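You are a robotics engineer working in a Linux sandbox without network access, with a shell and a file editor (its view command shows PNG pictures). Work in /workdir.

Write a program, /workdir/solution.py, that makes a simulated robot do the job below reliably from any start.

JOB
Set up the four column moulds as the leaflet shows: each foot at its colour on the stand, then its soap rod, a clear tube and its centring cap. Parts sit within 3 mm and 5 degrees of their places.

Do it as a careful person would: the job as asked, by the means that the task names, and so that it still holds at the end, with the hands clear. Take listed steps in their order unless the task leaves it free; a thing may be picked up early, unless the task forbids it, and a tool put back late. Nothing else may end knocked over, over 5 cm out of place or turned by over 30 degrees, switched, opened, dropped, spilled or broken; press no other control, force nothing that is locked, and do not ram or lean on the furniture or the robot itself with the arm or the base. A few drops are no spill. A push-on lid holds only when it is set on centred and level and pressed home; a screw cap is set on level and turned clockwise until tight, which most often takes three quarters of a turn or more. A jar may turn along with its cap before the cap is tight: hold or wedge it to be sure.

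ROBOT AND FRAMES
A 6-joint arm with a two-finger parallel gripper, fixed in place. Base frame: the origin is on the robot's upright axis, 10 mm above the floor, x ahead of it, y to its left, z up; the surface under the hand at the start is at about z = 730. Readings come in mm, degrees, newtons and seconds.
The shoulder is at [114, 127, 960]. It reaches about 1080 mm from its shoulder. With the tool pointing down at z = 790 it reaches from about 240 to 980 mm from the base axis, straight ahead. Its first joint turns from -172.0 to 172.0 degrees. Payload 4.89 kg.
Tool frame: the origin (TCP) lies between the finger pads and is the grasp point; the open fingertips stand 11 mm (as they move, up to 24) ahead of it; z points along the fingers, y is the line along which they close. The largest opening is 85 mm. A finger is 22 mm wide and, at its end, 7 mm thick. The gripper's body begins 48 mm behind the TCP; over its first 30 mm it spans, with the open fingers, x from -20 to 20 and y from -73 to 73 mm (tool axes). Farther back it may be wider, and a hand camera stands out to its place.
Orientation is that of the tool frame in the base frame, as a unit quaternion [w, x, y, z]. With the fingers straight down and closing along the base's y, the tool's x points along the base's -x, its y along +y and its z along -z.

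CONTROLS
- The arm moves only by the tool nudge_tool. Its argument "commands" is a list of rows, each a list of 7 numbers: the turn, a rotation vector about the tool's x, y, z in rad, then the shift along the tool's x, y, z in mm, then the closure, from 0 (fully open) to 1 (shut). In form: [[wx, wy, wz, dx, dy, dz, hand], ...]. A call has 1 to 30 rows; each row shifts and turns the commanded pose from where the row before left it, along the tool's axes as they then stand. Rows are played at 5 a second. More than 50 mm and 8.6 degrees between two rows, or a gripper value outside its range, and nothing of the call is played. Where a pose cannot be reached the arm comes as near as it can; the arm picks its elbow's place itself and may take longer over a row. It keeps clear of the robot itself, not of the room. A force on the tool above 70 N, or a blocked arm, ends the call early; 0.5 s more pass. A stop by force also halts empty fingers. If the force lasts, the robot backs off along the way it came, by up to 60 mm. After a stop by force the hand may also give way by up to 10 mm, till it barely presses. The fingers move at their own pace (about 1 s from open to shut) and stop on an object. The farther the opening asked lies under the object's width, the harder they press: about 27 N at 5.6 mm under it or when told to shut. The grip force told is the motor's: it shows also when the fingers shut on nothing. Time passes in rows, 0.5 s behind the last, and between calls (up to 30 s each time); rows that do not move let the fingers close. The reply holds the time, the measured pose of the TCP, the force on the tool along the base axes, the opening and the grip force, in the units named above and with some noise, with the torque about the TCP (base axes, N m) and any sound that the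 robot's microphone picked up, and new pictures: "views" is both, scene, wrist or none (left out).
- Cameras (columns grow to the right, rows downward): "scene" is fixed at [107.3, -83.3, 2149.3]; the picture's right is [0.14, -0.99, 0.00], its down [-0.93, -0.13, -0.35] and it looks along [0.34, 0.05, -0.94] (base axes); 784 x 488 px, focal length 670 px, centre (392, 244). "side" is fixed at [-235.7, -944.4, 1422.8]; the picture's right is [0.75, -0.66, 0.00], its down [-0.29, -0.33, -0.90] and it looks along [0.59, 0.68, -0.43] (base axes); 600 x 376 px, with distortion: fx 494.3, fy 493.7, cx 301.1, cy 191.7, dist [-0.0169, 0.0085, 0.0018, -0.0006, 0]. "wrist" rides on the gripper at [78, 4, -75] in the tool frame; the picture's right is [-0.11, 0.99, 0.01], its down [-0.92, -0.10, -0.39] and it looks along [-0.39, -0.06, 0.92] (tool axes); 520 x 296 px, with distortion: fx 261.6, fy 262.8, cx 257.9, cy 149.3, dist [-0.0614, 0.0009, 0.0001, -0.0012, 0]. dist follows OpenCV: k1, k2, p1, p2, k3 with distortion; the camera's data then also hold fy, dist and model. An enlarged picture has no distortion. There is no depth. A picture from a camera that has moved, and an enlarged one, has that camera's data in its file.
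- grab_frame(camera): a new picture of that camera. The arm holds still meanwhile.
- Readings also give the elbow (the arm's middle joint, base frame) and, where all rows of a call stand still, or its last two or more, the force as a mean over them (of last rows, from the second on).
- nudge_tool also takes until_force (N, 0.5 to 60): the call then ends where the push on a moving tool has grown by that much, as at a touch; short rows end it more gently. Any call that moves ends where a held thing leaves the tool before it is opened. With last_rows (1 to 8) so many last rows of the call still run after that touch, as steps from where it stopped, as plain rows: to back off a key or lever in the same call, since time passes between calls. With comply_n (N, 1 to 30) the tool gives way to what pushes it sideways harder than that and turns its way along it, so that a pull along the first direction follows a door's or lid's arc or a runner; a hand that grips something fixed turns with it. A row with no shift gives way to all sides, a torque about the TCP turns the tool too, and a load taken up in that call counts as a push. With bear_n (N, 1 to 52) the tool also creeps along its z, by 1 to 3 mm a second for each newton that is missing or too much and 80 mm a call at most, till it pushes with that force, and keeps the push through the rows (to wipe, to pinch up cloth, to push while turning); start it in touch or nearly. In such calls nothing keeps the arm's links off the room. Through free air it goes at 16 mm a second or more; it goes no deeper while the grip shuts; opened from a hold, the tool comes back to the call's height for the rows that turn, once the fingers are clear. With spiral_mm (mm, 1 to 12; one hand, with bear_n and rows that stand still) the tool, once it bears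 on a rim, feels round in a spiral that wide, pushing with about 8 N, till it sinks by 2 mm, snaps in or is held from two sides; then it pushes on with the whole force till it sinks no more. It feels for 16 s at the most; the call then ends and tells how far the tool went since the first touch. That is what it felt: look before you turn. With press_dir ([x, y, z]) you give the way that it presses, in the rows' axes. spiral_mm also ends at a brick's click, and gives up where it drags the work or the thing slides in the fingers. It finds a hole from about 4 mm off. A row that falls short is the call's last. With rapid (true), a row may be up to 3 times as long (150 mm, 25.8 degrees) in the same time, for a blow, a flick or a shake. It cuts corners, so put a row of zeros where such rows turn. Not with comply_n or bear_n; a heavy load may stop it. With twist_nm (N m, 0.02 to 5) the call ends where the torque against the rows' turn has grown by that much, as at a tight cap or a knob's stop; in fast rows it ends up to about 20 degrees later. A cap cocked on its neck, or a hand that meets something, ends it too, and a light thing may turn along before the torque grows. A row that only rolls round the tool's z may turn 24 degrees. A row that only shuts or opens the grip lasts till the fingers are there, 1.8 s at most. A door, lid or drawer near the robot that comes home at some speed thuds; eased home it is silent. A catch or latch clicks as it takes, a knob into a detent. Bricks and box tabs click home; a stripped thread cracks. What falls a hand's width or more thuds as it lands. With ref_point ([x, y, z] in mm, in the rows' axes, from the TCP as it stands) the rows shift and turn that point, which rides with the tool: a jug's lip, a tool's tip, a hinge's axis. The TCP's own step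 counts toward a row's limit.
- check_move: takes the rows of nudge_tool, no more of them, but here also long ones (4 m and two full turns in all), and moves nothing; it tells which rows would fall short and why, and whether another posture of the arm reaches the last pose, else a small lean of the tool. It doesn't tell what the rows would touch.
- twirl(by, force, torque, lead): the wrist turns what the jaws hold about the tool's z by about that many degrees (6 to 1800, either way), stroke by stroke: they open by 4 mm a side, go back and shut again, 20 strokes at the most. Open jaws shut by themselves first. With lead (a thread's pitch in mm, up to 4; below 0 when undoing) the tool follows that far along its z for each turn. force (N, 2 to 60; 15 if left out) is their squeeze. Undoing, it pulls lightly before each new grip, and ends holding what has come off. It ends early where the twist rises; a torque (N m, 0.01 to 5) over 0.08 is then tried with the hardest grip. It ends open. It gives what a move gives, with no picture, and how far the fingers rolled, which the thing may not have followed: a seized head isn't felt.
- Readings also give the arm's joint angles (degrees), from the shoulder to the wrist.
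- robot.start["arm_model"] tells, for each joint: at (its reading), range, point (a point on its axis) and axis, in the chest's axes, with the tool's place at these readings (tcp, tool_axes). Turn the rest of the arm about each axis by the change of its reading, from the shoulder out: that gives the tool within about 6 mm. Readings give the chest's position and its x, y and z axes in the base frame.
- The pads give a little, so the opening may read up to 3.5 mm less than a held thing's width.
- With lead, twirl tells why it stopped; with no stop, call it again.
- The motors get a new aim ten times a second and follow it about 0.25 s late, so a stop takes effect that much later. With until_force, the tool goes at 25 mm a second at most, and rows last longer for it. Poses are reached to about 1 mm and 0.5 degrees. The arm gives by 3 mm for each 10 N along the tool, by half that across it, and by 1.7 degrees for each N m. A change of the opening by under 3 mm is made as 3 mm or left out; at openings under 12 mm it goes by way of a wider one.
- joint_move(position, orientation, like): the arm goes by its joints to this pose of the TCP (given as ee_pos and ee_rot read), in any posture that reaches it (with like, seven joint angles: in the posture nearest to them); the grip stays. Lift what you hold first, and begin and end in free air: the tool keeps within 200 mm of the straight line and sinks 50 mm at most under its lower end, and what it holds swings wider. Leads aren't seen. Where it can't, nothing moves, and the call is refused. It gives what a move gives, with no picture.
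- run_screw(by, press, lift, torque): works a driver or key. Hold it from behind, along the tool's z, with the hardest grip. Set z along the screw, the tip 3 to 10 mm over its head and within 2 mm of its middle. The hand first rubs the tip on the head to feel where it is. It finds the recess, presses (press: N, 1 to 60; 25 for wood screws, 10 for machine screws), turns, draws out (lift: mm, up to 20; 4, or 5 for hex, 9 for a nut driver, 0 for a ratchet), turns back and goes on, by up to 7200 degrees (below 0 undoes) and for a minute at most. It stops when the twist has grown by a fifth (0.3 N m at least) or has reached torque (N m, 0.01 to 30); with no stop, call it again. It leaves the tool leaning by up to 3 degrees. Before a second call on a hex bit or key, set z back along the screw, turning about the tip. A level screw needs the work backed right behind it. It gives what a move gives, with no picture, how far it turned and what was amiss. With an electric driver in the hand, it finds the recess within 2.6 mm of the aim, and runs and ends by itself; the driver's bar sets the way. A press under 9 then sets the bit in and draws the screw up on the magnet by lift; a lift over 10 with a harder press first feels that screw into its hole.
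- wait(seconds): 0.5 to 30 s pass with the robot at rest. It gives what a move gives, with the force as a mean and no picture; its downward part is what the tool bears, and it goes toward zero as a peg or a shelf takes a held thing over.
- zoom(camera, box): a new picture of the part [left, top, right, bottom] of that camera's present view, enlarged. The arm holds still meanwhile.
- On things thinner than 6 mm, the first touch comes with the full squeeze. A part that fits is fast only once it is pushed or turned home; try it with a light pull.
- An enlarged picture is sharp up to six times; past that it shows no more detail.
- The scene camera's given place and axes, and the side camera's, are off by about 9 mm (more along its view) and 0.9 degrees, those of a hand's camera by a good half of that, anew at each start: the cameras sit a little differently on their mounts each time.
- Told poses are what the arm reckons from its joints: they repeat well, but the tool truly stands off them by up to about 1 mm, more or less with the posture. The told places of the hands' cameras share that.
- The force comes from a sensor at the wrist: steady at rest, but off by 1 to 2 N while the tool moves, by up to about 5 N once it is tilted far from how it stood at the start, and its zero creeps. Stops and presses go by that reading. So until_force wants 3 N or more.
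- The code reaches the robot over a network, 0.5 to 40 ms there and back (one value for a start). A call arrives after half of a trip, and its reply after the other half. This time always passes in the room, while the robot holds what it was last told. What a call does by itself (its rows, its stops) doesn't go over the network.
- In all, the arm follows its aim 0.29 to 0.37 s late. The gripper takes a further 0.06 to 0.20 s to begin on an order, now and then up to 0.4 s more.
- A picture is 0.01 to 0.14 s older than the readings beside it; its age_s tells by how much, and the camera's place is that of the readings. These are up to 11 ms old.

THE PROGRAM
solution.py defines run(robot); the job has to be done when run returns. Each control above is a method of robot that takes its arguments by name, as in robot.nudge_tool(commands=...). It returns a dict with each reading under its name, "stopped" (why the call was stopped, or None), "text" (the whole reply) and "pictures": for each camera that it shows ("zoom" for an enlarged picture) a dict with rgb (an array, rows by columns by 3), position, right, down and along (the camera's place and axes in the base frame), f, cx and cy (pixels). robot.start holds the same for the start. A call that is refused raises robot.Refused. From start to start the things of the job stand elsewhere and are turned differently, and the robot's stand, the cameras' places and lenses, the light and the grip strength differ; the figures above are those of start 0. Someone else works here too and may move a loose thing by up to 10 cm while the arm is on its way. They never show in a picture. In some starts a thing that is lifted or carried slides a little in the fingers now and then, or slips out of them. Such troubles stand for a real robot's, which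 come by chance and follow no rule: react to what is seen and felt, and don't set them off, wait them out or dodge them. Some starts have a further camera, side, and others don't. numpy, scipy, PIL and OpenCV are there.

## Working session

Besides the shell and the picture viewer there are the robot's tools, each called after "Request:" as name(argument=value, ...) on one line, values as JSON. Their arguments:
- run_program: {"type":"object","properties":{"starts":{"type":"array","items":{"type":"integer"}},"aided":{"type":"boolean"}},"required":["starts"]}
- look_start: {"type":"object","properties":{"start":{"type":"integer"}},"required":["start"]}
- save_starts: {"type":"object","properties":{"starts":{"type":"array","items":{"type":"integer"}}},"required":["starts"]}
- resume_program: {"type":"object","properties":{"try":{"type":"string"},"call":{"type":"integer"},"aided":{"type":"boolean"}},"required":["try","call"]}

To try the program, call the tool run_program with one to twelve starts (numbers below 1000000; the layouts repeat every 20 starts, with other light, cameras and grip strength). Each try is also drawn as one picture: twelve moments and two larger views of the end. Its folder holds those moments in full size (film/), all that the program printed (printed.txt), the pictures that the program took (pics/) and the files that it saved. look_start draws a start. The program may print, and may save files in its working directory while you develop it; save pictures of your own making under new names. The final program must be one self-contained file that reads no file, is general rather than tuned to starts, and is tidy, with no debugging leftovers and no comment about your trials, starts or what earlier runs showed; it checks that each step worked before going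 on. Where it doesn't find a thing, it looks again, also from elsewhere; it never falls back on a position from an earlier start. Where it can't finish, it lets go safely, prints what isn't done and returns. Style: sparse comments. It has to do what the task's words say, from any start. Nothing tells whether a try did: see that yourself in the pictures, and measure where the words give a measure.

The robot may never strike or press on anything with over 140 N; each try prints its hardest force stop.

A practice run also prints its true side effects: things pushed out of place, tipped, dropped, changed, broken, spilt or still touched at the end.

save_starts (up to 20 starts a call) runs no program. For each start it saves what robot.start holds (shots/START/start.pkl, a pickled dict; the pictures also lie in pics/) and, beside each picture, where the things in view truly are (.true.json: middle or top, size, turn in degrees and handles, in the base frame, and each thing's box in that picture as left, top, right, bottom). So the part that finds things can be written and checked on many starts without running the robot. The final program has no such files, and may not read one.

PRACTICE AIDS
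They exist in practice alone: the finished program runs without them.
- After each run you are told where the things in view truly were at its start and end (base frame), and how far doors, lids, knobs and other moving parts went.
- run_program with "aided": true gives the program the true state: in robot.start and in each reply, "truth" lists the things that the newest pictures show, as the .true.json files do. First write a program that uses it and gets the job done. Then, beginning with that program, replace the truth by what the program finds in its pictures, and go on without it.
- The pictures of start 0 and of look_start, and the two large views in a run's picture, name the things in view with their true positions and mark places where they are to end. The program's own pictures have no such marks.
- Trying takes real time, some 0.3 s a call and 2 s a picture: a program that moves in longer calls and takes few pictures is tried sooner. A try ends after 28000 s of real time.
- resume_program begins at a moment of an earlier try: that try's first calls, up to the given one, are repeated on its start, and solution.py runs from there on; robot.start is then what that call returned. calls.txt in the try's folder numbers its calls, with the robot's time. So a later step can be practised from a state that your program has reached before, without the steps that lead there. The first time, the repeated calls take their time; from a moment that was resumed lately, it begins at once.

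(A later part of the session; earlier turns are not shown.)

View /workdir/my/a.png

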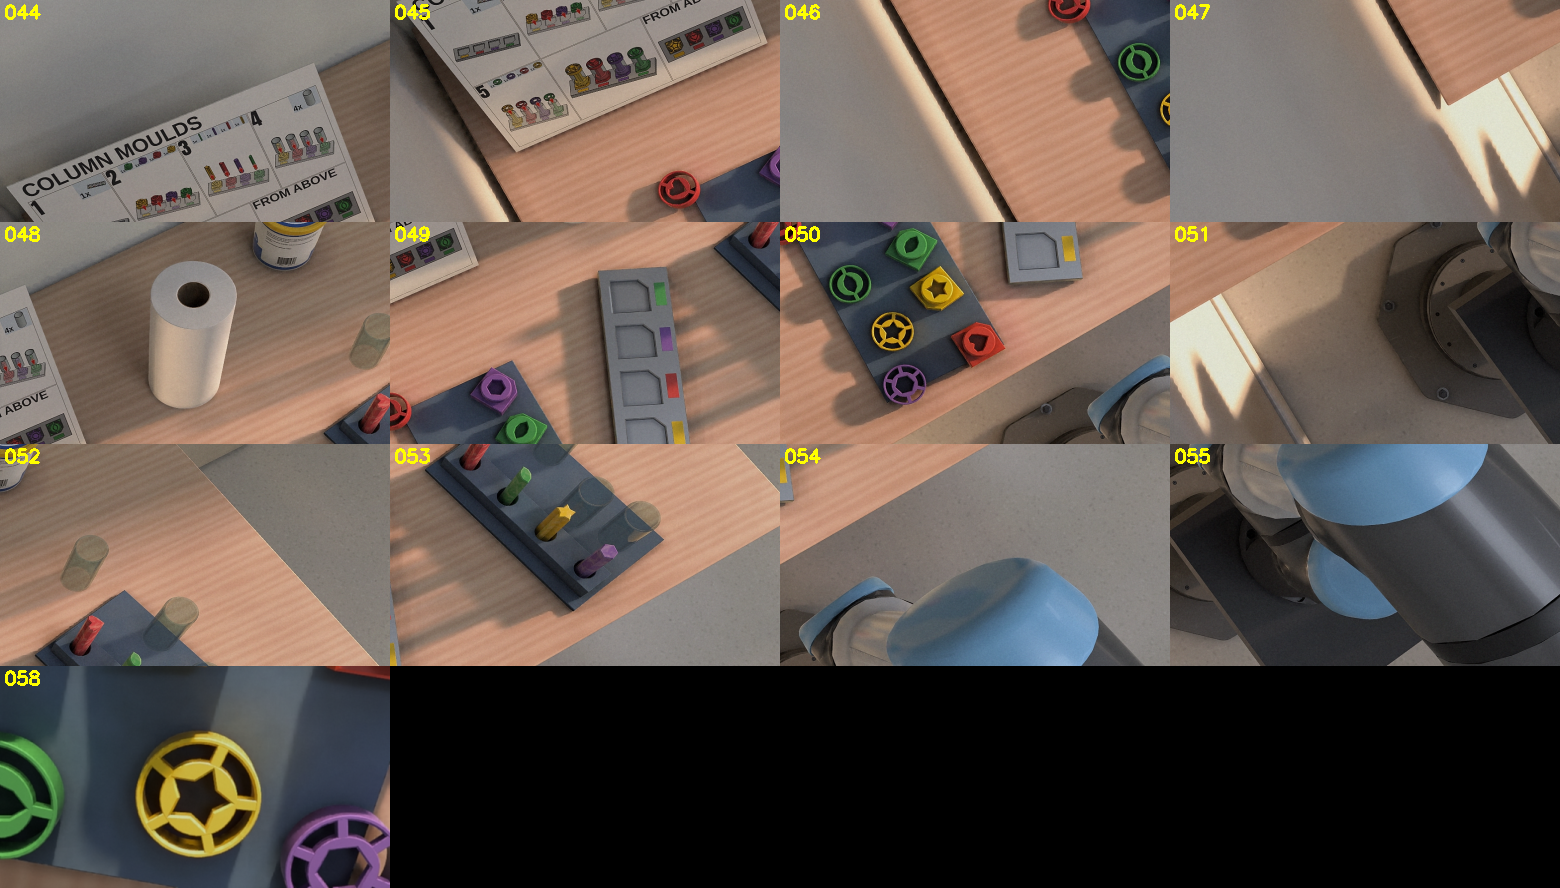

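```bash
cd /workdir; ls dev; wc -l dev/p*.py; cat dev/build.sh
```

```text
bak011
bak012
bak015
base0.py
build.sh
cal0.py
cal8.pkl
d8.pkl
e1.py
e2.py
e3.py
e4.py
e5.py
e8.pkl
ed.py
final_v1.py
fit8.pkl
hand0.py
lib.py
o1.txt
o2.txt
p1_geom.py
p2_vision.py
p3_find.py
p4_arm.py
p5_eyes.py
p6_job.py
p9_debug.py
pz.py
rect0.py
sh.py
sv
t1.py
t10.py
t11.py
t12.py
t2.py
t20.py
t21.py
t22.py
t23.py
t24.py
t25.py
t26.py
t3.py
t30.py
t31.py
t32.py
t4.py
t5.py
t6.py
t7.py
t8.py
t9.py
tile.py
tubefits.pkl
tuberows.pkl
  231 dev/p1_geom.py
  286 dev/p2_vision.py
  173 dev/p3_find.py
  270 dev/p4_arm.py
  340 dev/p5_eyes.py
  326 dev/p6_job.py
   57 dev/p9_debug.py
    9 dev/pz.py
 1692 total
#!/bin/bash
# build.sh final | build.sh ['extra python line']
cd /workdir/dev
if [ "$1" = final ]; then cat p[1-8]_*.py | grep -v '#D$' > ../solution.py; else cat p[1-9]_*.py > ../solution.py; echo "$1" >> ../solution.py; fi
python3 -c "import ast;ast.parse(open('/workdir/solution.py').read())"; wc -l ../solution.py
```

```bash
cd /workdir/dev; cat p1_geom.py p2_vision.py
```

```text
"""Sets up the four column moulds: all feet, then the rods, the tubes and the caps.

Lengths are in mm, angles in degrees, poses are 4x4 matrices in the base frame.
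"""
import itertools
from collections import namedtuple
from functools import cached_property

import cv2
import numpy as np
from scipy import ndimage
from scipy.spatial import KDTree
from scipy.spatial.transform import Rotation

COLOURS = ('yellow', 'red', 'purple', 'green')
STEPS = ('foot', 'rod', 'tube', 'cap')
UP = np.array([0., 0., 1.])


# ---------------------------------------------------------------- poses

def unit(v):
    return v / np.maximum(np.linalg.norm(v, axis=-1, keepdims=True), 1e-9)


def wrap(angle, period=360.):
    return (angle + period / 2) % period - period / 2


def frame(axes, origin):
    T = np.eye(4)
    T[:3, :3], T[:3, 3] = axes, origin
    return T


def shift(x=0., y=0., z=0.):
    return frame(np.eye(3), (x, y, z))


def turn(x=0., y=0., z=0.):
    return frame(cv2.Rodrigues(np.radians([x, y, z], dtype=float))[0], 0)


def inverse(T):
    return frame(T[:3, :3].T, -T[:3, 3] @ T[:3, :3])


def apply(T, points):
    return np.asarray(points) @ T[:3, :3].T + T[:3, 3]


def turn_of(T):
    return Rotation.from_matrix(T[:3, :3]).as_rotvec(degrees=True)


def yaw_of(T):
    return np.degrees(np.arctan2(T[1, 0] - T[0, 1], T[0, 0] + T[1, 1]))


def heading(way):
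    return np.degrees(np.arctan2(way[1], way[0]))


def tilt_of(T):
    return np.degrees(np.arccos(np.clip(T[2, 2], -1, 1)))


def distance(a, b):
    return np.linalg.norm(np.subtract(a, b), axis=-1)


def ray_box(starts, rays, low, high):
    """The stretch of each ray that lies inside an axis-parallel box."""
    rays = np.where(abs(rays) < 1e-9, 1e-9, rays)
    a, b = (low - starts) / rays, (high - starts) / rays
    return np.minimum(a, b).max(1), np.maximum(a, b).min(1)


# ---------------------------------------------------------------- the kit, at scale 1

def polygon(radii, count, start=0.):
    a = np.radians(start + np.arange(count) * 360 / count)
    return np.resize(radii, count)[:, None] * np.c_[np.cos(a), np.sin(a)]


def mirrored(half):
    half = np.array(half, float)
    return np.vstack([half, half[-2:0:-1] * (-1, 1)])


def rectangle(width, depth):
    return np.array([(-1, -1), (1, -1), (1, 1), (-1, 1)]) * (width / 2, depth / 2)


def circle(radius):
    return polygon(radius, 48)


SECTION = {
    'yellow': polygon((14., 8.3), 10, 90),
    'red': mirrored([(0, -12), (9.2, -2.5), (13, 4.5), (11.3, 10), (5.5, 11.2), (0, 7)]),
    'purple': polygon(12.5, 6),
    'green': mirrored([(0, -14), (6.3, -7.5), (8.1, 0), (6.3, 7.5), (0, 14)]),
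}
SYMMETRY = {'yellow': 5, 'red': 1, 'purple': 6, 'green': 2}
KEYED_SQUARE = np.array([(-27., -27), (13, -27), (27, -13), (27, 27), (-27, 27)])
POCKETS = [np.array([78. * k - 117, 8.]) for k in range(4)]
LABEL_Y = -37.
STAND_TOP = 21.
RACK_TOP = 35.
SEAT_HEIGHT = {'foot': 13., 'rod': 33., 'tube': 33., 'cap': 113.}


class Wall:
    """An outline swept along (offset, z) steps: upward for a solid, downward for a hole.

    first and last tell whether the flat faces at its two ends look up (1) or down (-1).
    """

    def __init__(self, outline, profile, first, last):
        self.profile = np.array(profile, float)
        along = unit(np.roll(outline, -1, 0) - outline)
        outward = np.c_[along[:, 1], -along[:, 0]]
        before = np.roll(outward, 1, 0)
        self.outline = outline
        self.mitre = (outward + before) / (1 + (outward * before).sum(1))[:, None]
        self.rings = [np.insert(outline + d * self.mitre, 2, z, 1) for d, z in self.profile]
        slopes = [(0, first)] + [unit(np.array([dz, -dr])) for dr, dz in np.diff(self.profile, axis=0)]
        self.normals = [np.insert(outward * r, 2, z, 1) for r, z in slopes + [(0, last)]]

    def edges(self):
        for ring, below, above in zip(self.rings, self.normals, self.normals[1:]):
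            yield from zip(ring, np.roll(ring, -1, 0), below, above)
        for ring, following, normals in zip(self.rings, self.rings[1:], self.normals[1:]):
            yield from zip(ring, following, normals, np.roll(normals, 1, 0))

    def cut(self, z):
        profile = self.profile[self.profile[:, 1].argsort()]
        if profile[0, 1] < z <= profile[-1, 1]:
            return self.outline + np.interp(z, profile[:, 1], profile[:, 0]) * self.mitre


class Shape:
    """Points along a part's edges, and its solid as voxels to tell what is hidden."""
    VOXEL = .5

    def __init__(self, walls, spacing=2., clear=False):
        samples = []
        for a, b, left, right in itertools.chain(*(wall.edges() for wall in walls)):
            n = max(1, round(distance(a, b) / spacing))
            samples += [(*(a + (b - a) * (i + .5) / n), *((b - a) / n), *left, *right) for i in range(n)]
        self.points, self.tangents, self.left, self.right = np.split(np.array(samples), 4, 1)
        self.sharp = (self.left * self.right).sum(1) < .93
        self.walls, self.clear = walls, clear
        corners = np.vstack([ring for wall in walls for ring in wall.rings])
        self.low, self.high = corners.min(0), corners.max(0)
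        self.middle = np.array([0, 0, self.high[2] / 2])
        self.radius = distance(corners, self.middle).max()

    @cached_property
    def solid(self):
        nx, ny, nz = ((self.high - self.low) / self.VOXEL).astype(int) + 2
        solid = np.zeros((nz, ny, nx), np.uint8)
        for k, layer in enumerate(solid):
            for wall in self.walls:
                outline = wall.cut((k + .5) * self.VOXEL)
                if outline is not None:
                    cells = ((outline - self.low[:2]) / self.VOXEL - .5) * 16
                    filled = int(wall.profile[-1, 1] > wall.profile[0, 1])
                    cv2.fillPoly(layer, [cells.round().astype(np.int32)], filled, shift=4)
        return ndimage.minimum_filter(solid, 3, mode='constant') > 0

    @cached_property
    def body(self):
        cells = np.argwhere(self.solid)[:, ::-1]
        return self.low + (np.random.default_rng(0).choice(cells, 80) + .5) * self.VOXEL

    def hides(self, points, eye):
        rays = unit(eye - points)
        enter, leave = ray_box(points, rays, self.low, self.high)
        enter = np.maximum(enter, 1.)
        hidden = leave > enter
        reach = np.linspace(enter[hidden], leave[hidden], 40, axis=1)[..., None]
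        cells = ((points[hidden, None] + reach * rays[hidden, None] - self.low) / self.VOXEL).astype(int)
        hidden[hidden] = self.solid[cells[..., 2], cells[..., 1], cells[..., 0]].any(1)
        return hidden

    def seen_from(self, eye):
        """Indices of the points on creases and outlines that the eye sees."""
        rays = eye - self.points
        left, right = (self.left * rays).sum(1) > 0, (self.right * rays).sum(1) > 0
        index = np.flatnonzero((left != right) | (self.sharp & (left | self.clear)))
        return index if self.clear else index[~self.hides(self.points[index], eye)]


def block(outline, height, bevel):
    return Wall(outline, [(-bevel, 0), (0, bevel), (0, height - bevel), (-bevel, height)], -1, 1)


def stand_shape():
    walls = [block(rectangle(331, 104.4), STAND_TOP, 1.2)]
    for pocket in POCKETS:
        walls.append(Wall(KEYED_SQUARE + pocket, [(2.1, 21), (.6, 19.5), (.6, 13)], 1, 1))
        walls.append(Wall(rectangle(40, 16) + (pocket[0], LABEL_Y), [(0, 21.2)], -1, 1))
    return Shape(walls, 4.)


def foot_shape(colour):
    return Shape([block(KEYED_SQUARE, 20, 1.2),
                  Wall(circle(22), [(0, 20), (0, 32.5), (-1.5, 34)], 1, 1),
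                  Wall(SECTION[colour], [(1.8, 34), (.6, 32.8), (.6, 20)], 1, 1)])


def rod_shape(colour):
    return Shape([block(SECTION[colour], 108, 1.2)])


def tube_shape():
    return Shape([Wall(circle(25.6), [(0, 0), (0, 90)], -1, 1),
                  Wall(circle(22.6), [(0, 90), (0, 0)], 1, -1)], clear=True)


def cap_shape(colour):
    spokes = max(2, SYMMETRY[colour])
    spoke = rectangle(5, 9.5) + (0, 22.25)
    return Shape([Wall(circle(29), [(0, 0), (0, 16)], -1, 1),
                  Wall(circle(26.1), [(1.2, 16), (0, 14.8), (0, 1.2), (1.2, 0)], 1, -1),
                  Wall(circle(18), [(0, 10), (0, 15.8)], -1, 1),
                  Wall(SECTION[colour], [(1.7, 15.8), (.6, 14.9), (.6, 11), (1.7, 10)], 1, -1)]
                 + [Wall(spoke @ turn(z=360 * k / spokes)[:2, :2], [(0, 10.2), (0, 15.7)], -1, 1)
                    for k in range(spokes)])


class Thing:
    """A part of the kit and what is known of its place."""

    def __init__(self, kind, colour, shape):
        self.kind, self.colour, self.shape = kind, colour, shape
        self.reversible = kind in ('rod', 'tube')
        self.scale = .96
        self.pose = self.last_place = self.column = None

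    def __str__(self):
        return f'{self.colour} {self.kind}' if self.colour else self.kind

    def lose(self):
        self.last_place, self.pose = self.middle(), None

    def points(self, pose, local):
        return apply(pose, np.multiply(local, self.scale))

    def middle(self, pose=None):
        return self.points(self.pose if pose is None else pose, self.shape.middle)

    def posed(self, attitude, middle):
        return frame(attitude[:3, :3], middle - attitude[:3, :3] @ self.shape.middle * self.scale)

    def resting(self, attitude, place):
        pose = self.posed(attitude, place)
        return shift(z=place[2] - self.outline(pose)[:, 2].min()) @ pose

    def outline(self, pose=None):
        return self.points(self.pose if pose is None else pose, self.shape.points[::3])

    @property
    def period(self):
        """The smallest turn about its axis after which it looks the same."""
        return {'foot': 360, 'tube': 15}.get(self.kind) or 360 // SYMMETRY[self.colour]

    def rolls(self, step):
        return [turn(z=a) for a in np.linspace(0, self.period, -(-self.period // step), endpoint=False)]

    def flipped(self, pose):
        return self.posed(pose @ turn(y=180), self.middle(pose))

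    def quarter_turns(self, pose):
        """How many quarter turns it is from standing upright."""
        return round(tilt_of(pose) / 90) % (2 if self.reversible else 3)

    def toppled(self):
        """The attitudes in which it rests when it is not upright."""
        sides = [turn(x=90) @ roll for roll in self.rolls(90 if self.kind == 'foot' else 36)]
        flipped = [turn(y=180) @ roll for roll in self.rolls(15) if not self.reversible]
        return flipped + [turn(z=yaw) @ side for side in sides
                          for yaw in range(0, 360 if flipped else 180, 15 if flipped else 9)]

    def all_round(self):
        """Attitudes spread over all the ways in which it can lean."""
        count, end, step = (200, 0, 36) if self.reversible else (130, -1, 24)
        rolls = self.rolls(step)
        return [turn(z=137.5 * k) @ turn(y=tilt) @ roll
                for k, tilt in enumerate(np.degrees(np.arccos(np.linspace(1, end, count)))) for roll in rolls]

    def hides(self, points, eye):
        if self.pose is None or self.shape.clear:
            return np.zeros(len(points), bool)
        back = inverse(self.pose)
        return self.shape.hides(apply(back, points) / self.scale, apply(back, eye) / self.scale)


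# ---------------------------------------------------------------- pictures

class Camera:
    """What has been learnt about a camera: the error of its told pose and its white."""

    def __init__(self):
        self.error = np.eye(4)
        self.white = np.ones(3)


class View:
    """An undistorted picture; screens are the things that may block the sight."""

    def __init__(self, picture, camera, screens=()):
        self.rgb, self.camera, self.screens = np.asarray(picture['rgb']), camera, screens
        self.f = picture['f']
        self.centre = np.array([picture['cx'], picture['cy']]) - .5
        self.size = np.array(self.rgb.shape[1::-1])
        axes = Rotation.from_matrix(np.c_[picture['right'], picture['down'], picture['along']])
        self.told = frame(axes.as_matrix(), picture['position'])

    @property
    def pose(self):
        return self.told @ self.camera.error

    def project(self, points):
        q = apply(inverse(self.pose), points)
        return self.centre + self.f * q[..., :2] / np.maximum(q[..., 2:], 1)

    def on_plane(self, pixels, z):
        pose = self.pose
        rays = np.insert((pixels - self.centre) / self.f, 2, 1, -1) @ pose[:3, :3].T
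        return pose[:3, 3] + rays * (z - pose[2, 3]) / rays[..., 2:]

    def shows(self, pixels, border=3):
        return ((pixels > border) & (pixels < self.size - 1 - border)).all(-1)

    @cached_property
    def channels(self):
        """Brightness and two colour differences, each in units of its noise."""
        mix = np.float32([[.3, .59, .11], [.5, -.42, -.08], [-.17, -.33, .5]])
        image = cv2.GaussianBlur(self.rgb.astype(np.float32) @ mix.T, (0, 0), .9)
        grain = abs(image[2::3, 2::3] - image[:-2:3, 2::3] - image[2::3, :-2:3] + image[:-2:3, :-2:3])
        noise = np.median(grain[grain[..., 0] > 0], axis=0)
        return image / np.hypot(noise, np.float32([.3, .15, .15]))

    @cached_property
    def tints(self):
        """Logarithms of red over green, of blue over green and of green."""
        light = np.log(cv2.GaussianBlur(self.rgb.astype(np.float32), (0, 0), 1) / np.float32(self.camera.white) + 3)
        red, green, blue = cv2.split(light)
        return red - green, blue - green, green

    @cached_property
    def masks(self):
        red, blue, _ = self.tints
        return {'yellow': (red > 0) & (blue < -.62),
                'red': (red > .45) & (blue > -.35) & (blue < .6 * red),
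                'purple': (red > .1) & (blue > .17) & (blue > .6 * red),
                'green': (red < -.18) & (blue < -.22)}

    @cached_property
    def edge_maps(self):
        """For eight directions, how plainly an edge crosses that direction near each pixel."""
        dx, dy = (cv2.Sobel(self.channels, -1, k, 1 - k, scale=.25) for k in (1, 0))
        xx, xy, yy = (cv2.GaussianBlur(product.sum(2), (0, 0), .8) for product in (dx * dx, dx * dy, dy * dy))
        maps = []
        for c, s in np.float32(polygon(1, 16)[:8]):
            across = c * c * xx + 2 * c * s * xy + s * s * yy
            strength = across / (across + 6 * (xx + yy - across) + 16 + .1 * cv2.dilate(across, np.ones((7, 7))))
            maps.append(cv2.GaussianBlur(cv2.dilate(strength, np.ones((3, 3))), (0, 0), .8))
        return np.array(maps)

    def reduced(self, f):
        k = min(1., f / self.f)
        right, down, along, position = self.told[:3].T
        cx, cy = (self.centre + .5) * k
        return View(dict(rgb=cv2.resize(self.rgb, None, fx=k, fy=k, interpolation=cv2.INTER_AREA), f=self.f * k,
                         cx=cx, cy=cy, right=right, down=down, along=along, position=position),
                    self.camera, self.screens)

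    def sees(self, thing, points):
        seen = self.shows(self.project(points))
        for screen in self.screens:
            if screen is not thing:
                seen[seen] = ~screen.hides(points[seen], self.pose[:3, 3])
        return seen

    def colour_probes(self, thing, pose):
        """Pixels on a thing, and pairs of pixels just inside and just outside its outline."""
        points = thing.points(pose, thing.shape.body)
        hull = cv2.convexHull(np.float32(self.project(thing.outline(pose))))[:, 0]
        sides = np.roll(hull, -1, 0) - hull
        ends = np.linalg.norm(sides, axis=1).cumsum()
        marks = np.linspace(0, ends[-1], 32, endpoint=False)
        side = ends.searchsorted(marks)
        rim = (hull + sides)[side] - unit(sides[side]) * (ends[side] - marks)[:, None]
        outward = unit(sides[side, ::-1] * (1, -1)) * 4 * self.f / distance(pose[:3, 3], self.pose[:3, 3])
        shown = self.shows(rim + outward)
        return self.project(points[self.sees(thing, points)]), (rim - outward)[shown], (rim + outward)[shown]

    def edges_of(self, thing, pose):
        """A thing's visible edge points, with their pixels, normals and lengths in the picture."""
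        eye = self.pose[:3, 3]
        index = thing.shape.seen_from(apply(inverse(pose), eye) / thing.scale)
        points = thing.points(pose, thing.shape.points[index])
        pixels = self.project(points)
        along = self.project(points + thing.shape.tangents[index] @ pose[:3, :3].T) - pixels
        length = np.linalg.norm(along, axis=1) * distance(points, eye) / self.f
        keep = self.sees(thing, points) & (length > .15)
        return points[keep], pixels[keep], unit(along[keep, ::-1] * (-1, 1)), length[keep]

    def edges_across(self, pixels, normals, reach):
        """Offsets and strengths (0 to 1) of the picture's edges along each normal."""
        steps = np.arange(-reach - 2, reach + 3, dtype=np.float32)
        line = pixels[:, None] + steps[:, None] * normals[:, None]
        aside = normals[:, None, ::-1] * (-2, 2)
        a, b, c = (cv2.remap(self.channels, (line + k * aside).astype(np.float32), None,
                             cv2.INTER_LINEAR, borderMode=cv2.BORDER_REPLICATE) for k in (-1, 0, 1))
        profile = (a + b + c) / 3
        slope = np.linalg.norm(profile[:, 2:] - profile[:, :-2], axis=2)
        askew = np.linalg.norm((a - c)[:, 2:-2], axis=2) / 2
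        before, here, after = slope[:, :-2], slope[:, 1:-1], slope[:, 2:]
        peak = (here >= before) & (here > after)
        offsets = steps[2:-2] + peak * (after - before) / (2 * np.maximum(2 * here - before - after, 1e-6))
        nearby = ndimage.maximum_filter1d(here, 9, axis=1)
        return offsets, peak * here ** 2 / (here ** 2 + 9 + (2.5 * askew) ** 2 + (.2 * nearby) ** 2)


def mosaic(whole, tiles):
    """Joins enlarged pictures of one view, each at the brightness that the whole picture has there."""
    f = tiles[0]['f']
    corners = np.array([np.add((-t['cx'], -t['cy']), k * np.array(t['rgb'].shape[1::-1])) * f / t['f']
                        for t in tiles for k in (0, 1)])
    centre, size = -corners.min(0), tuple(np.ptp(corners, axis=0).astype(int))

    def spread(picture, image, border=cv2.BORDER_REPLICATE):
        k = f / picture['f']
        origin = centre - .5 - k * (np.array([picture['cx'], picture['cy']]) - .5)
        return cv2.warpAffine(image, np.c_[k * np.eye(2), origin], size, borderMode=border)

    coarse = spread(whole, np.asarray(whole['rgb']))
    total, weights = coarse * np.float32(.01), np.full(coarse.shape[:2], .01, np.float32)
    for tile in tiles:
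        ramps = [np.minimum(np.arange(n), np.arange(n)[::-1]).clip(0, 25) for n in tile['rgb'].shape[:2]]
        weight = spread(tile, np.outer(*ramps).astype(np.float32), cv2.BORDER_CONSTANT)
        x, y, w, h = cv2.boundingRect((weight > 0).astype(np.uint8))
        box = np.s_[y:y + h, x:x + w]
        image = spread(tile, np.asarray(tile['rgb']))[box]
        gain = np.median((coarse[box][::4, ::4] + 1.) / (image[::4, ::4] + 1.), axis=(0, 1))
        total[box] += image * gain * weight[box][..., None]
        weights += weight
    rgb = (total / weights[..., None] + .5).clip(0, 255).astype(np.uint8)
    return dict(tiles[0], rgb=rgb, cx=centre[0], cy=centre[1])


# ---------------------------------------------------------------- fitting shapes to pictures

FREE = (10, 10, 10, 10, 10, 20)
LEVEL = (10, 10, 10, 0, 0, 10)
SLIDING = (10, 10, .3, 0, 0, 10)


class Matches:
    """The picture's edges near a thing's edge points, and how those points move with the unknowns."""

    def __init__(self, view, thing, pose, width):
        points, pixels, normals, self.length = view.edges_of(thing, pose)
        camera = view.pose
        q = apply(inverse(camera), points)
        local = np.c_[normals, -(normals * q[:, :2]).sum(1) / q[:, 2]]
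        world = local @ camera[:3, :3].T
        lever = points - thing.middle(pose)
        self.jacobian = np.c_[world, np.radians(np.cross(lever, world)), (lever * world).sum(1) / 100,
                              -local, -np.radians(np.cross(q, local))]
        pixel = q[:, 2:] / view.f
        self.sectors = unit(pixels - view.project(thing.middle(pose))) @ polygon(1, 8).T > .7
        self.width = np.maximum(width, .7 * pixel)
        self.offsets = self.strengths = np.zeros((0, 1))
        if len(points):
            offsets, self.strengths = view.edges_across(pixels, normals, int(2.5 * width / pixel.mean()) + 3)
            self.offsets = offsets * pixel

    def weights(self, step):
        miss = self.offsets - (self.jacobian @ step)[:, None]
        return self.strengths * np.exp(-.5 * (miss / self.width) ** 2)

    def equations(self, step):
        weights = self.weights(step)
        weights *= self.length[:, None] / (weights.sum(1, keepdims=True) + .3) / self.width ** 2 / 10
        return (self.jacobian.T * weights.sum(1)) @ self.jacobian, (weights * self.offsets).sum(1) @ self.jacobian


def fit(thing, pose, views, freedom=FREE, widths=(2, 1, .5, .25), axes=np.eye(4), scale=0., camera=(0, 0)):
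    """Moves a thing's edges onto those in the pictures; gives its pose and the share that match.

    freedom is the expected error of the pose (shift, turn) in the given axes, scale that of the
    thing's size in percent, camera that of the camera's mount. The last two are changed in place.
    """
    spread = np.diag(np.r_[freedom, scale, np.repeat(camera, 3)].astype(float))
    spread[:3], spread[3:6] = axes[:3, :3] @ spread[:3], axes[:3, :3] @ spread[3:6]
    spent = np.zeros(13)
    for width in (*widths, widths[-1]):
        matches = [Matches(view, thing, pose, width) for view in views]
        step = np.zeros(13)
        for _ in range(5):
            matrices, sides = zip(*(m.equations(step) for m in matches))
            change = np.linalg.solve(spread.T @ sum(matrices) @ spread + np.eye(13), sum(sides) @ spread - spent)
            step = spread @ change
        spent += change
        middle = thing.middle(pose) + step[:3]
        thing.scale *= 1 + step[6] / 100
        pose = thing.posed(turn(*step[3:6]) @ pose, middle)
        views[0].camera.error = views[0].camera.error @ shift(*step[7:10]) @ turn(*step[10:])
    matched = sum(m.weights(step).max(1) * m.length @ m.sectors for m in matches)
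    lengths = sum(m.length @ m.sectors for m in matches)
    return pose, (np.sqrt(matched * lengths).sum() / (lengths.sum() + 20)) ** 2
```

```bash
cd /workdir/dev; cat p3_find.py
```

```text
# ---------------------------------------------------------------- finding things

def sample(image, pixels, offsets=np.zeros((1, 2)), layers=0):
    """An image's values at the pixels, one row for each offset."""
    height, width = image.shape[-2:]
    pixels, offsets = (np.round(p).astype(int) @ (1, width) for p in (pixels, offsets))
    return image.take(offsets[:, None] + pixels + layers * height * width, mode='clip')


def colour_match(thing, pose, view, offsets=np.zeros((1, 2))):
    """How far a thing is in sight and its colour fills its outline without spilling over."""
    probes = view.colour_probes(thing, pose)
    in_sight = min(1, 1.4 * len(probes[0]) / len(thing.shape.body))
    if thing.colour:
        on, _, around = (sample(view.masks[thing.colour], p, offsets).sum(1) / (len(p) + 1) for p in probes)
        if thing.kind == 'foot' and unit(pose[:3, 3] - view.pose[:3, 3]) @ pose[:3, 2] > .5:
            underside = view.project(thing.points(pose, np.mgrid[-16:17:4, -16:17:4, 0:1].reshape(3, -1).T))
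            on /= 1 + (sample(view.tints[2], underside, offsets).std(1) / .2) ** 4
        return in_sight * on * (1 - .6 * around)
    # A clear tube makes a light ground darker and greener, and a dark one less blue.
    red, blue, light = (sample(tint, probes[1], offsets) - sample(tint, probes[2], offsets) for tint in view.tints)
    tinged = ((red + light / 3 < -.015) | (blue < np.minimum(-.015, light / 2))) & (abs(blue) < .3) & (light > -.75)
    # Straight edges of all sorts resemble a lying tube, so it counts for less.
    return in_sight * np.minimum(1, .4 + .85 * tinged.sum(1) / (len(probes[1]) + 1)) * (.8 + .2 * abs(pose[2, 2]))


def coarse_match(thing, pose, view, offsets):
    """A rough match of edges and colour for each shift of a thing in the picture."""
    _, pixels, normals, length = view.edges_of(thing, pose)
    layers = np.round(np.arctan2(normals[:, 1], normals[:, 0]) * 8 / np.pi).astype(int) % 8
    edges = sample(view.edge_maps, pixels, offsets, layers) @ length / (length.sum() + 60)
    return edges * colour_match(thing, pose, view, offsets)


def search(thing, view, attitudes, level, wanted, count=4):
    """Guesses for a thing that rests on the level, grouped by place, the likeliest first."""
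    view = view.reduced(distance(view.on_plane(view.size / 2, level), view.pose[:3, 3]) / 1.2)
    grid = np.mgrid[:view.size[0]:2, :view.size[1]:2].reshape(2, -1).T
    if thing.colour:
        grid = grid[sample(cv2.blur(np.float32(view.masks[thing.colour]), (35, 35)), grid)[0] > .2]
    cells = grid // int(min(40, view.f / (5 if thing.kind in ('foot', 'cap') else 10))) @ (1, 1000)
    found = []
    for attitude in attitudes:
        z = level - thing.outline(thing.posed(attitude, np.zeros(3)))[:, 2].min()
        allowed = wanted(view.on_plane(grid, z))
        for cell in np.unique(cells[allowed]):
            spots = grid[allowed & (cells == cell)]
            anchor = spots.mean(0).round()
            scores = coarse_match(thing, thing.posed(attitude, view.on_plane(anchor, z)), view, spots - anchor)
            found.append((scores.max(), thing.posed(attitude, view.on_plane(spots[scores.argmax()], z))))
    groups = []
    for _, pose in sorted(found, key=lambda item: -item[0])[:300]:
        near = [group for group in groups if distance(thing.middle(pose), thing.middle(group[0])) < 30]
        if near:
            near[0].append(pose)
        else:
            groups.append([pose])
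    return [group[:count] for group in groups[:5]]


def best_fit(thing, poses, views, freedom=FREE, colour=True):
    """Fits a thing from several guesses; gives the best pose and how well edges and colour match."""
    fits = [fit(thing, pose, views, freedom, widths) for pose in poses for widths in ((3, 1.5, .8, .4), (1, .5, .4))]
    if colour:
        fits = [(pose, share * np.mean([colour_match(thing, pose, view) for view in views])) for pose, share in fits]
    return max(fits, key=lambda item: item[1], default=(None, 0.))


def settle(thing, guesses, views, level):
    """The best fit of a loose thing, which may stand askew on an edge or lie on its other face."""
    pose, match = best_fit(thing, guesses, views, (10, 10, 10, 4, 4, 20))
    if match > .12:
        rivals = [thing.posed(turn(*10 * way, 0) @ pose, thing.middle(pose)) for way in polygon(1, 6)]
        top = shift(*thing.points(pose, 2 * thing.shape.middle * (pose[2, 2] > 0)))
        rivals += [top @ turn(*3 * way, 0) @ inverse(top) @ pose for way in polygon(1, 6)]
        pose, match = best_fit(thing, [pose] + rivals + [thing.flipped(pose)] * (thing.kind == 'cap'), views)
        match *= thing.outline(pose)[:, 2].min() > level - 22
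    return pose, match


def search_all_round(thing, views, place, level):
    """Guesses, in any attitude, for a thing near a place that is seen from several sides."""
    places = place + np.mgrid[-30:31:2.5, -30:31:2.5, -25:41:2.5].reshape(3, -1).T
    views = [view.reduced(distance(place, view.pose[:3, 3]) / 1.5) for view in views]
    shifts = [np.unique(2 * np.round((view.project(places) - view.project(place)) / 2), axis=0, return_inverse=True)
              for view in views]
    found = []
    for attitude in thing.all_round():
        pose = thing.posed(attitude, place)
        scores = sum(coarse_match(thing, pose, view, offsets)[index.ravel()]
                     for view, (offsets, index) in zip(views, shifts))
        scores *= places[:, 2] - place[2] + thing.outline(pose)[:, 2].min() > level - 10
        found.append((scores.max(), thing.posed(attitude, places[scores.argmax()])))
    return [pose for _, pose in sorted(found, key=lambda item: -item[0])[:24]]


def label_colours(stand, pose, view):
    """For each pocket, the share of its label that is in sight and the share that shows each colour."""
    patch = np.mgrid[-17:18:2, -4:5:4, 0:1].reshape(3, -1).T
    points = stand.points(pose, np.vstack([patch + (x, LABEL_Y, STAND_TOP + .3) for x, _ in POCKETS]))
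    seen = view.sees(stand, points)
    shares = [sample(view.masks[colour], view.project(points))[0] & seen for colour in COLOURS]
    return seen.reshape(4, -1).mean(1), np.reshape(shares, (4, 4, -1)).mean(2).T


def read_labels(shares, orders):
    """The order of colours that suits the labels best, and how well."""
    return max(((order, shares[range(4), order].mean()) for order in orders), key=lambda item: item[1])


def search_stand(stand, view, level, orders):
    """Tries pairs of coloured patches as two of the labels; gives the best pose, size and match."""
    patches = []
    for colour in COLOURS:
        _, _, stats, centres = cv2.connectedComponentsWithStats(np.uint8(view.masks[colour]))
        places = view.on_plane(centres, level + STAND_TOP)
        areas = stats[:, 4] * (distance(places, view.pose[:3, 3]) / view.f) ** 2
        patches += list(places[(areas > 250) & (areas < 1200)])
    guesses = []
    for (a, b), (i, j) in itertools.product(itertools.permutations(patches, 2), itertools.combinations(range(4), 2)):
        trial = Thing('stand', None, stand.shape)
        trial.scale = distance(a, b) / distance(POCKETS[i], POCKETS[j])
        if .82 < trial.scale < 1.15:
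            pose = shift(*a) @ turn(z=heading(b - a))
            trial.pose = pose @ shift(*-trial.scale * np.array([POCKETS[i][0], LABEL_Y, STAND_TOP]))
            guesses.append((read_labels(label_colours(trial, trial.pose, view)[1], orders)[1], trial))
    best = None, stand.scale, 0.
    for labelled, trial in sorted(guesses, key=lambda item: -item[0])[:24]:
        pose, share = fit(trial, trial.pose, [view], SLIDING, (3, 2, 1, .6), scale=2)
        if share * labelled > best[2]:
            best = pose, trial.scale, share * labelled
    return best


# ---------------------------------------------------------------- other things on the table

MAP_CORNER, MAP_STEP = np.array([200., -950.]), 2.5
GROUND = MAP_CORNER + MAP_STEP * np.dstack(np.mgrid[:420, :680])
PLACES = GROUND[::6, ::6]


def bare_ground(view, level):
    """Marks the cells of GROUND at which a picture shows the table's grain, and those with grain or mat."""
    pixels = np.float32(view.project(np.insert(GROUND, 2, level, -1)))
    light = np.log(cv2.remap(cv2.GaussianBlur(view.rgb, (0, 0), .8), pixels, None, cv2.INTER_LINEAR) + 3.)
    chroma = cv2.GaussianBlur(light[..., ::2] - light[..., 1:2], (0, 0), 2)
    ripple = cv2.GaussianBlur(light[..., 2], (0, 0), .8) - cv2.GaussianBlur(light[..., 2], (0, 0), 2.5)
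    slope = np.dstack(np.gradient(ripple)) @ (1, 1j)
    stripes = ndimage.uniform_filter(slope ** 2 / (abs(slope) ** 2 + 3e-6), 13)
    shown = view.shows(pixels, 6)
    grain = shown & ((stripes * np.exp(-1j * np.angle(stripes[shown].sum()))).real > .35)
    if not grain.any():
        return grain, grain
    tint = chroma - np.median(chroma[grain], axis=0)
    mat = shown & (tint[..., 0] < -.2) & (tint[..., 1] > .2)
    wood = grain & (np.linalg.norm(tint, axis=2) < .1)
    return [ndimage.binary_opening(cells, np.ones((7, 7))) for cells in (wood, wood | mat)]


def carve(views, level):
    """For each of PLACES, how high a thing could stand there unseen, and how far the table is bare."""
    steps = np.arange(300, -1, -30)
    heights, table = np.full(PLACES.shape[:2], steps[0]), np.zeros(GROUND.shape[:2], bool)
    for view in views:
        (wood, bare), eye = bare_ground(view, level), view.pose[:3, 3]
        table |= wood
        for step in steps:
            behind = eye[:2] + (PLACES - eye[:2]) * (eye[2] - level) / (eye[2] - level - step)
            cells = np.moveaxis((behind - MAP_CORNER) / MAP_STEP, 2, 0)
            heights[ndimage.map_coordinates(bare, cells, order=0) & (heights > step)] = step
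    return heights, MAP_STEP * ndimage.distance_transform_edt(table)[::6, ::6]
```

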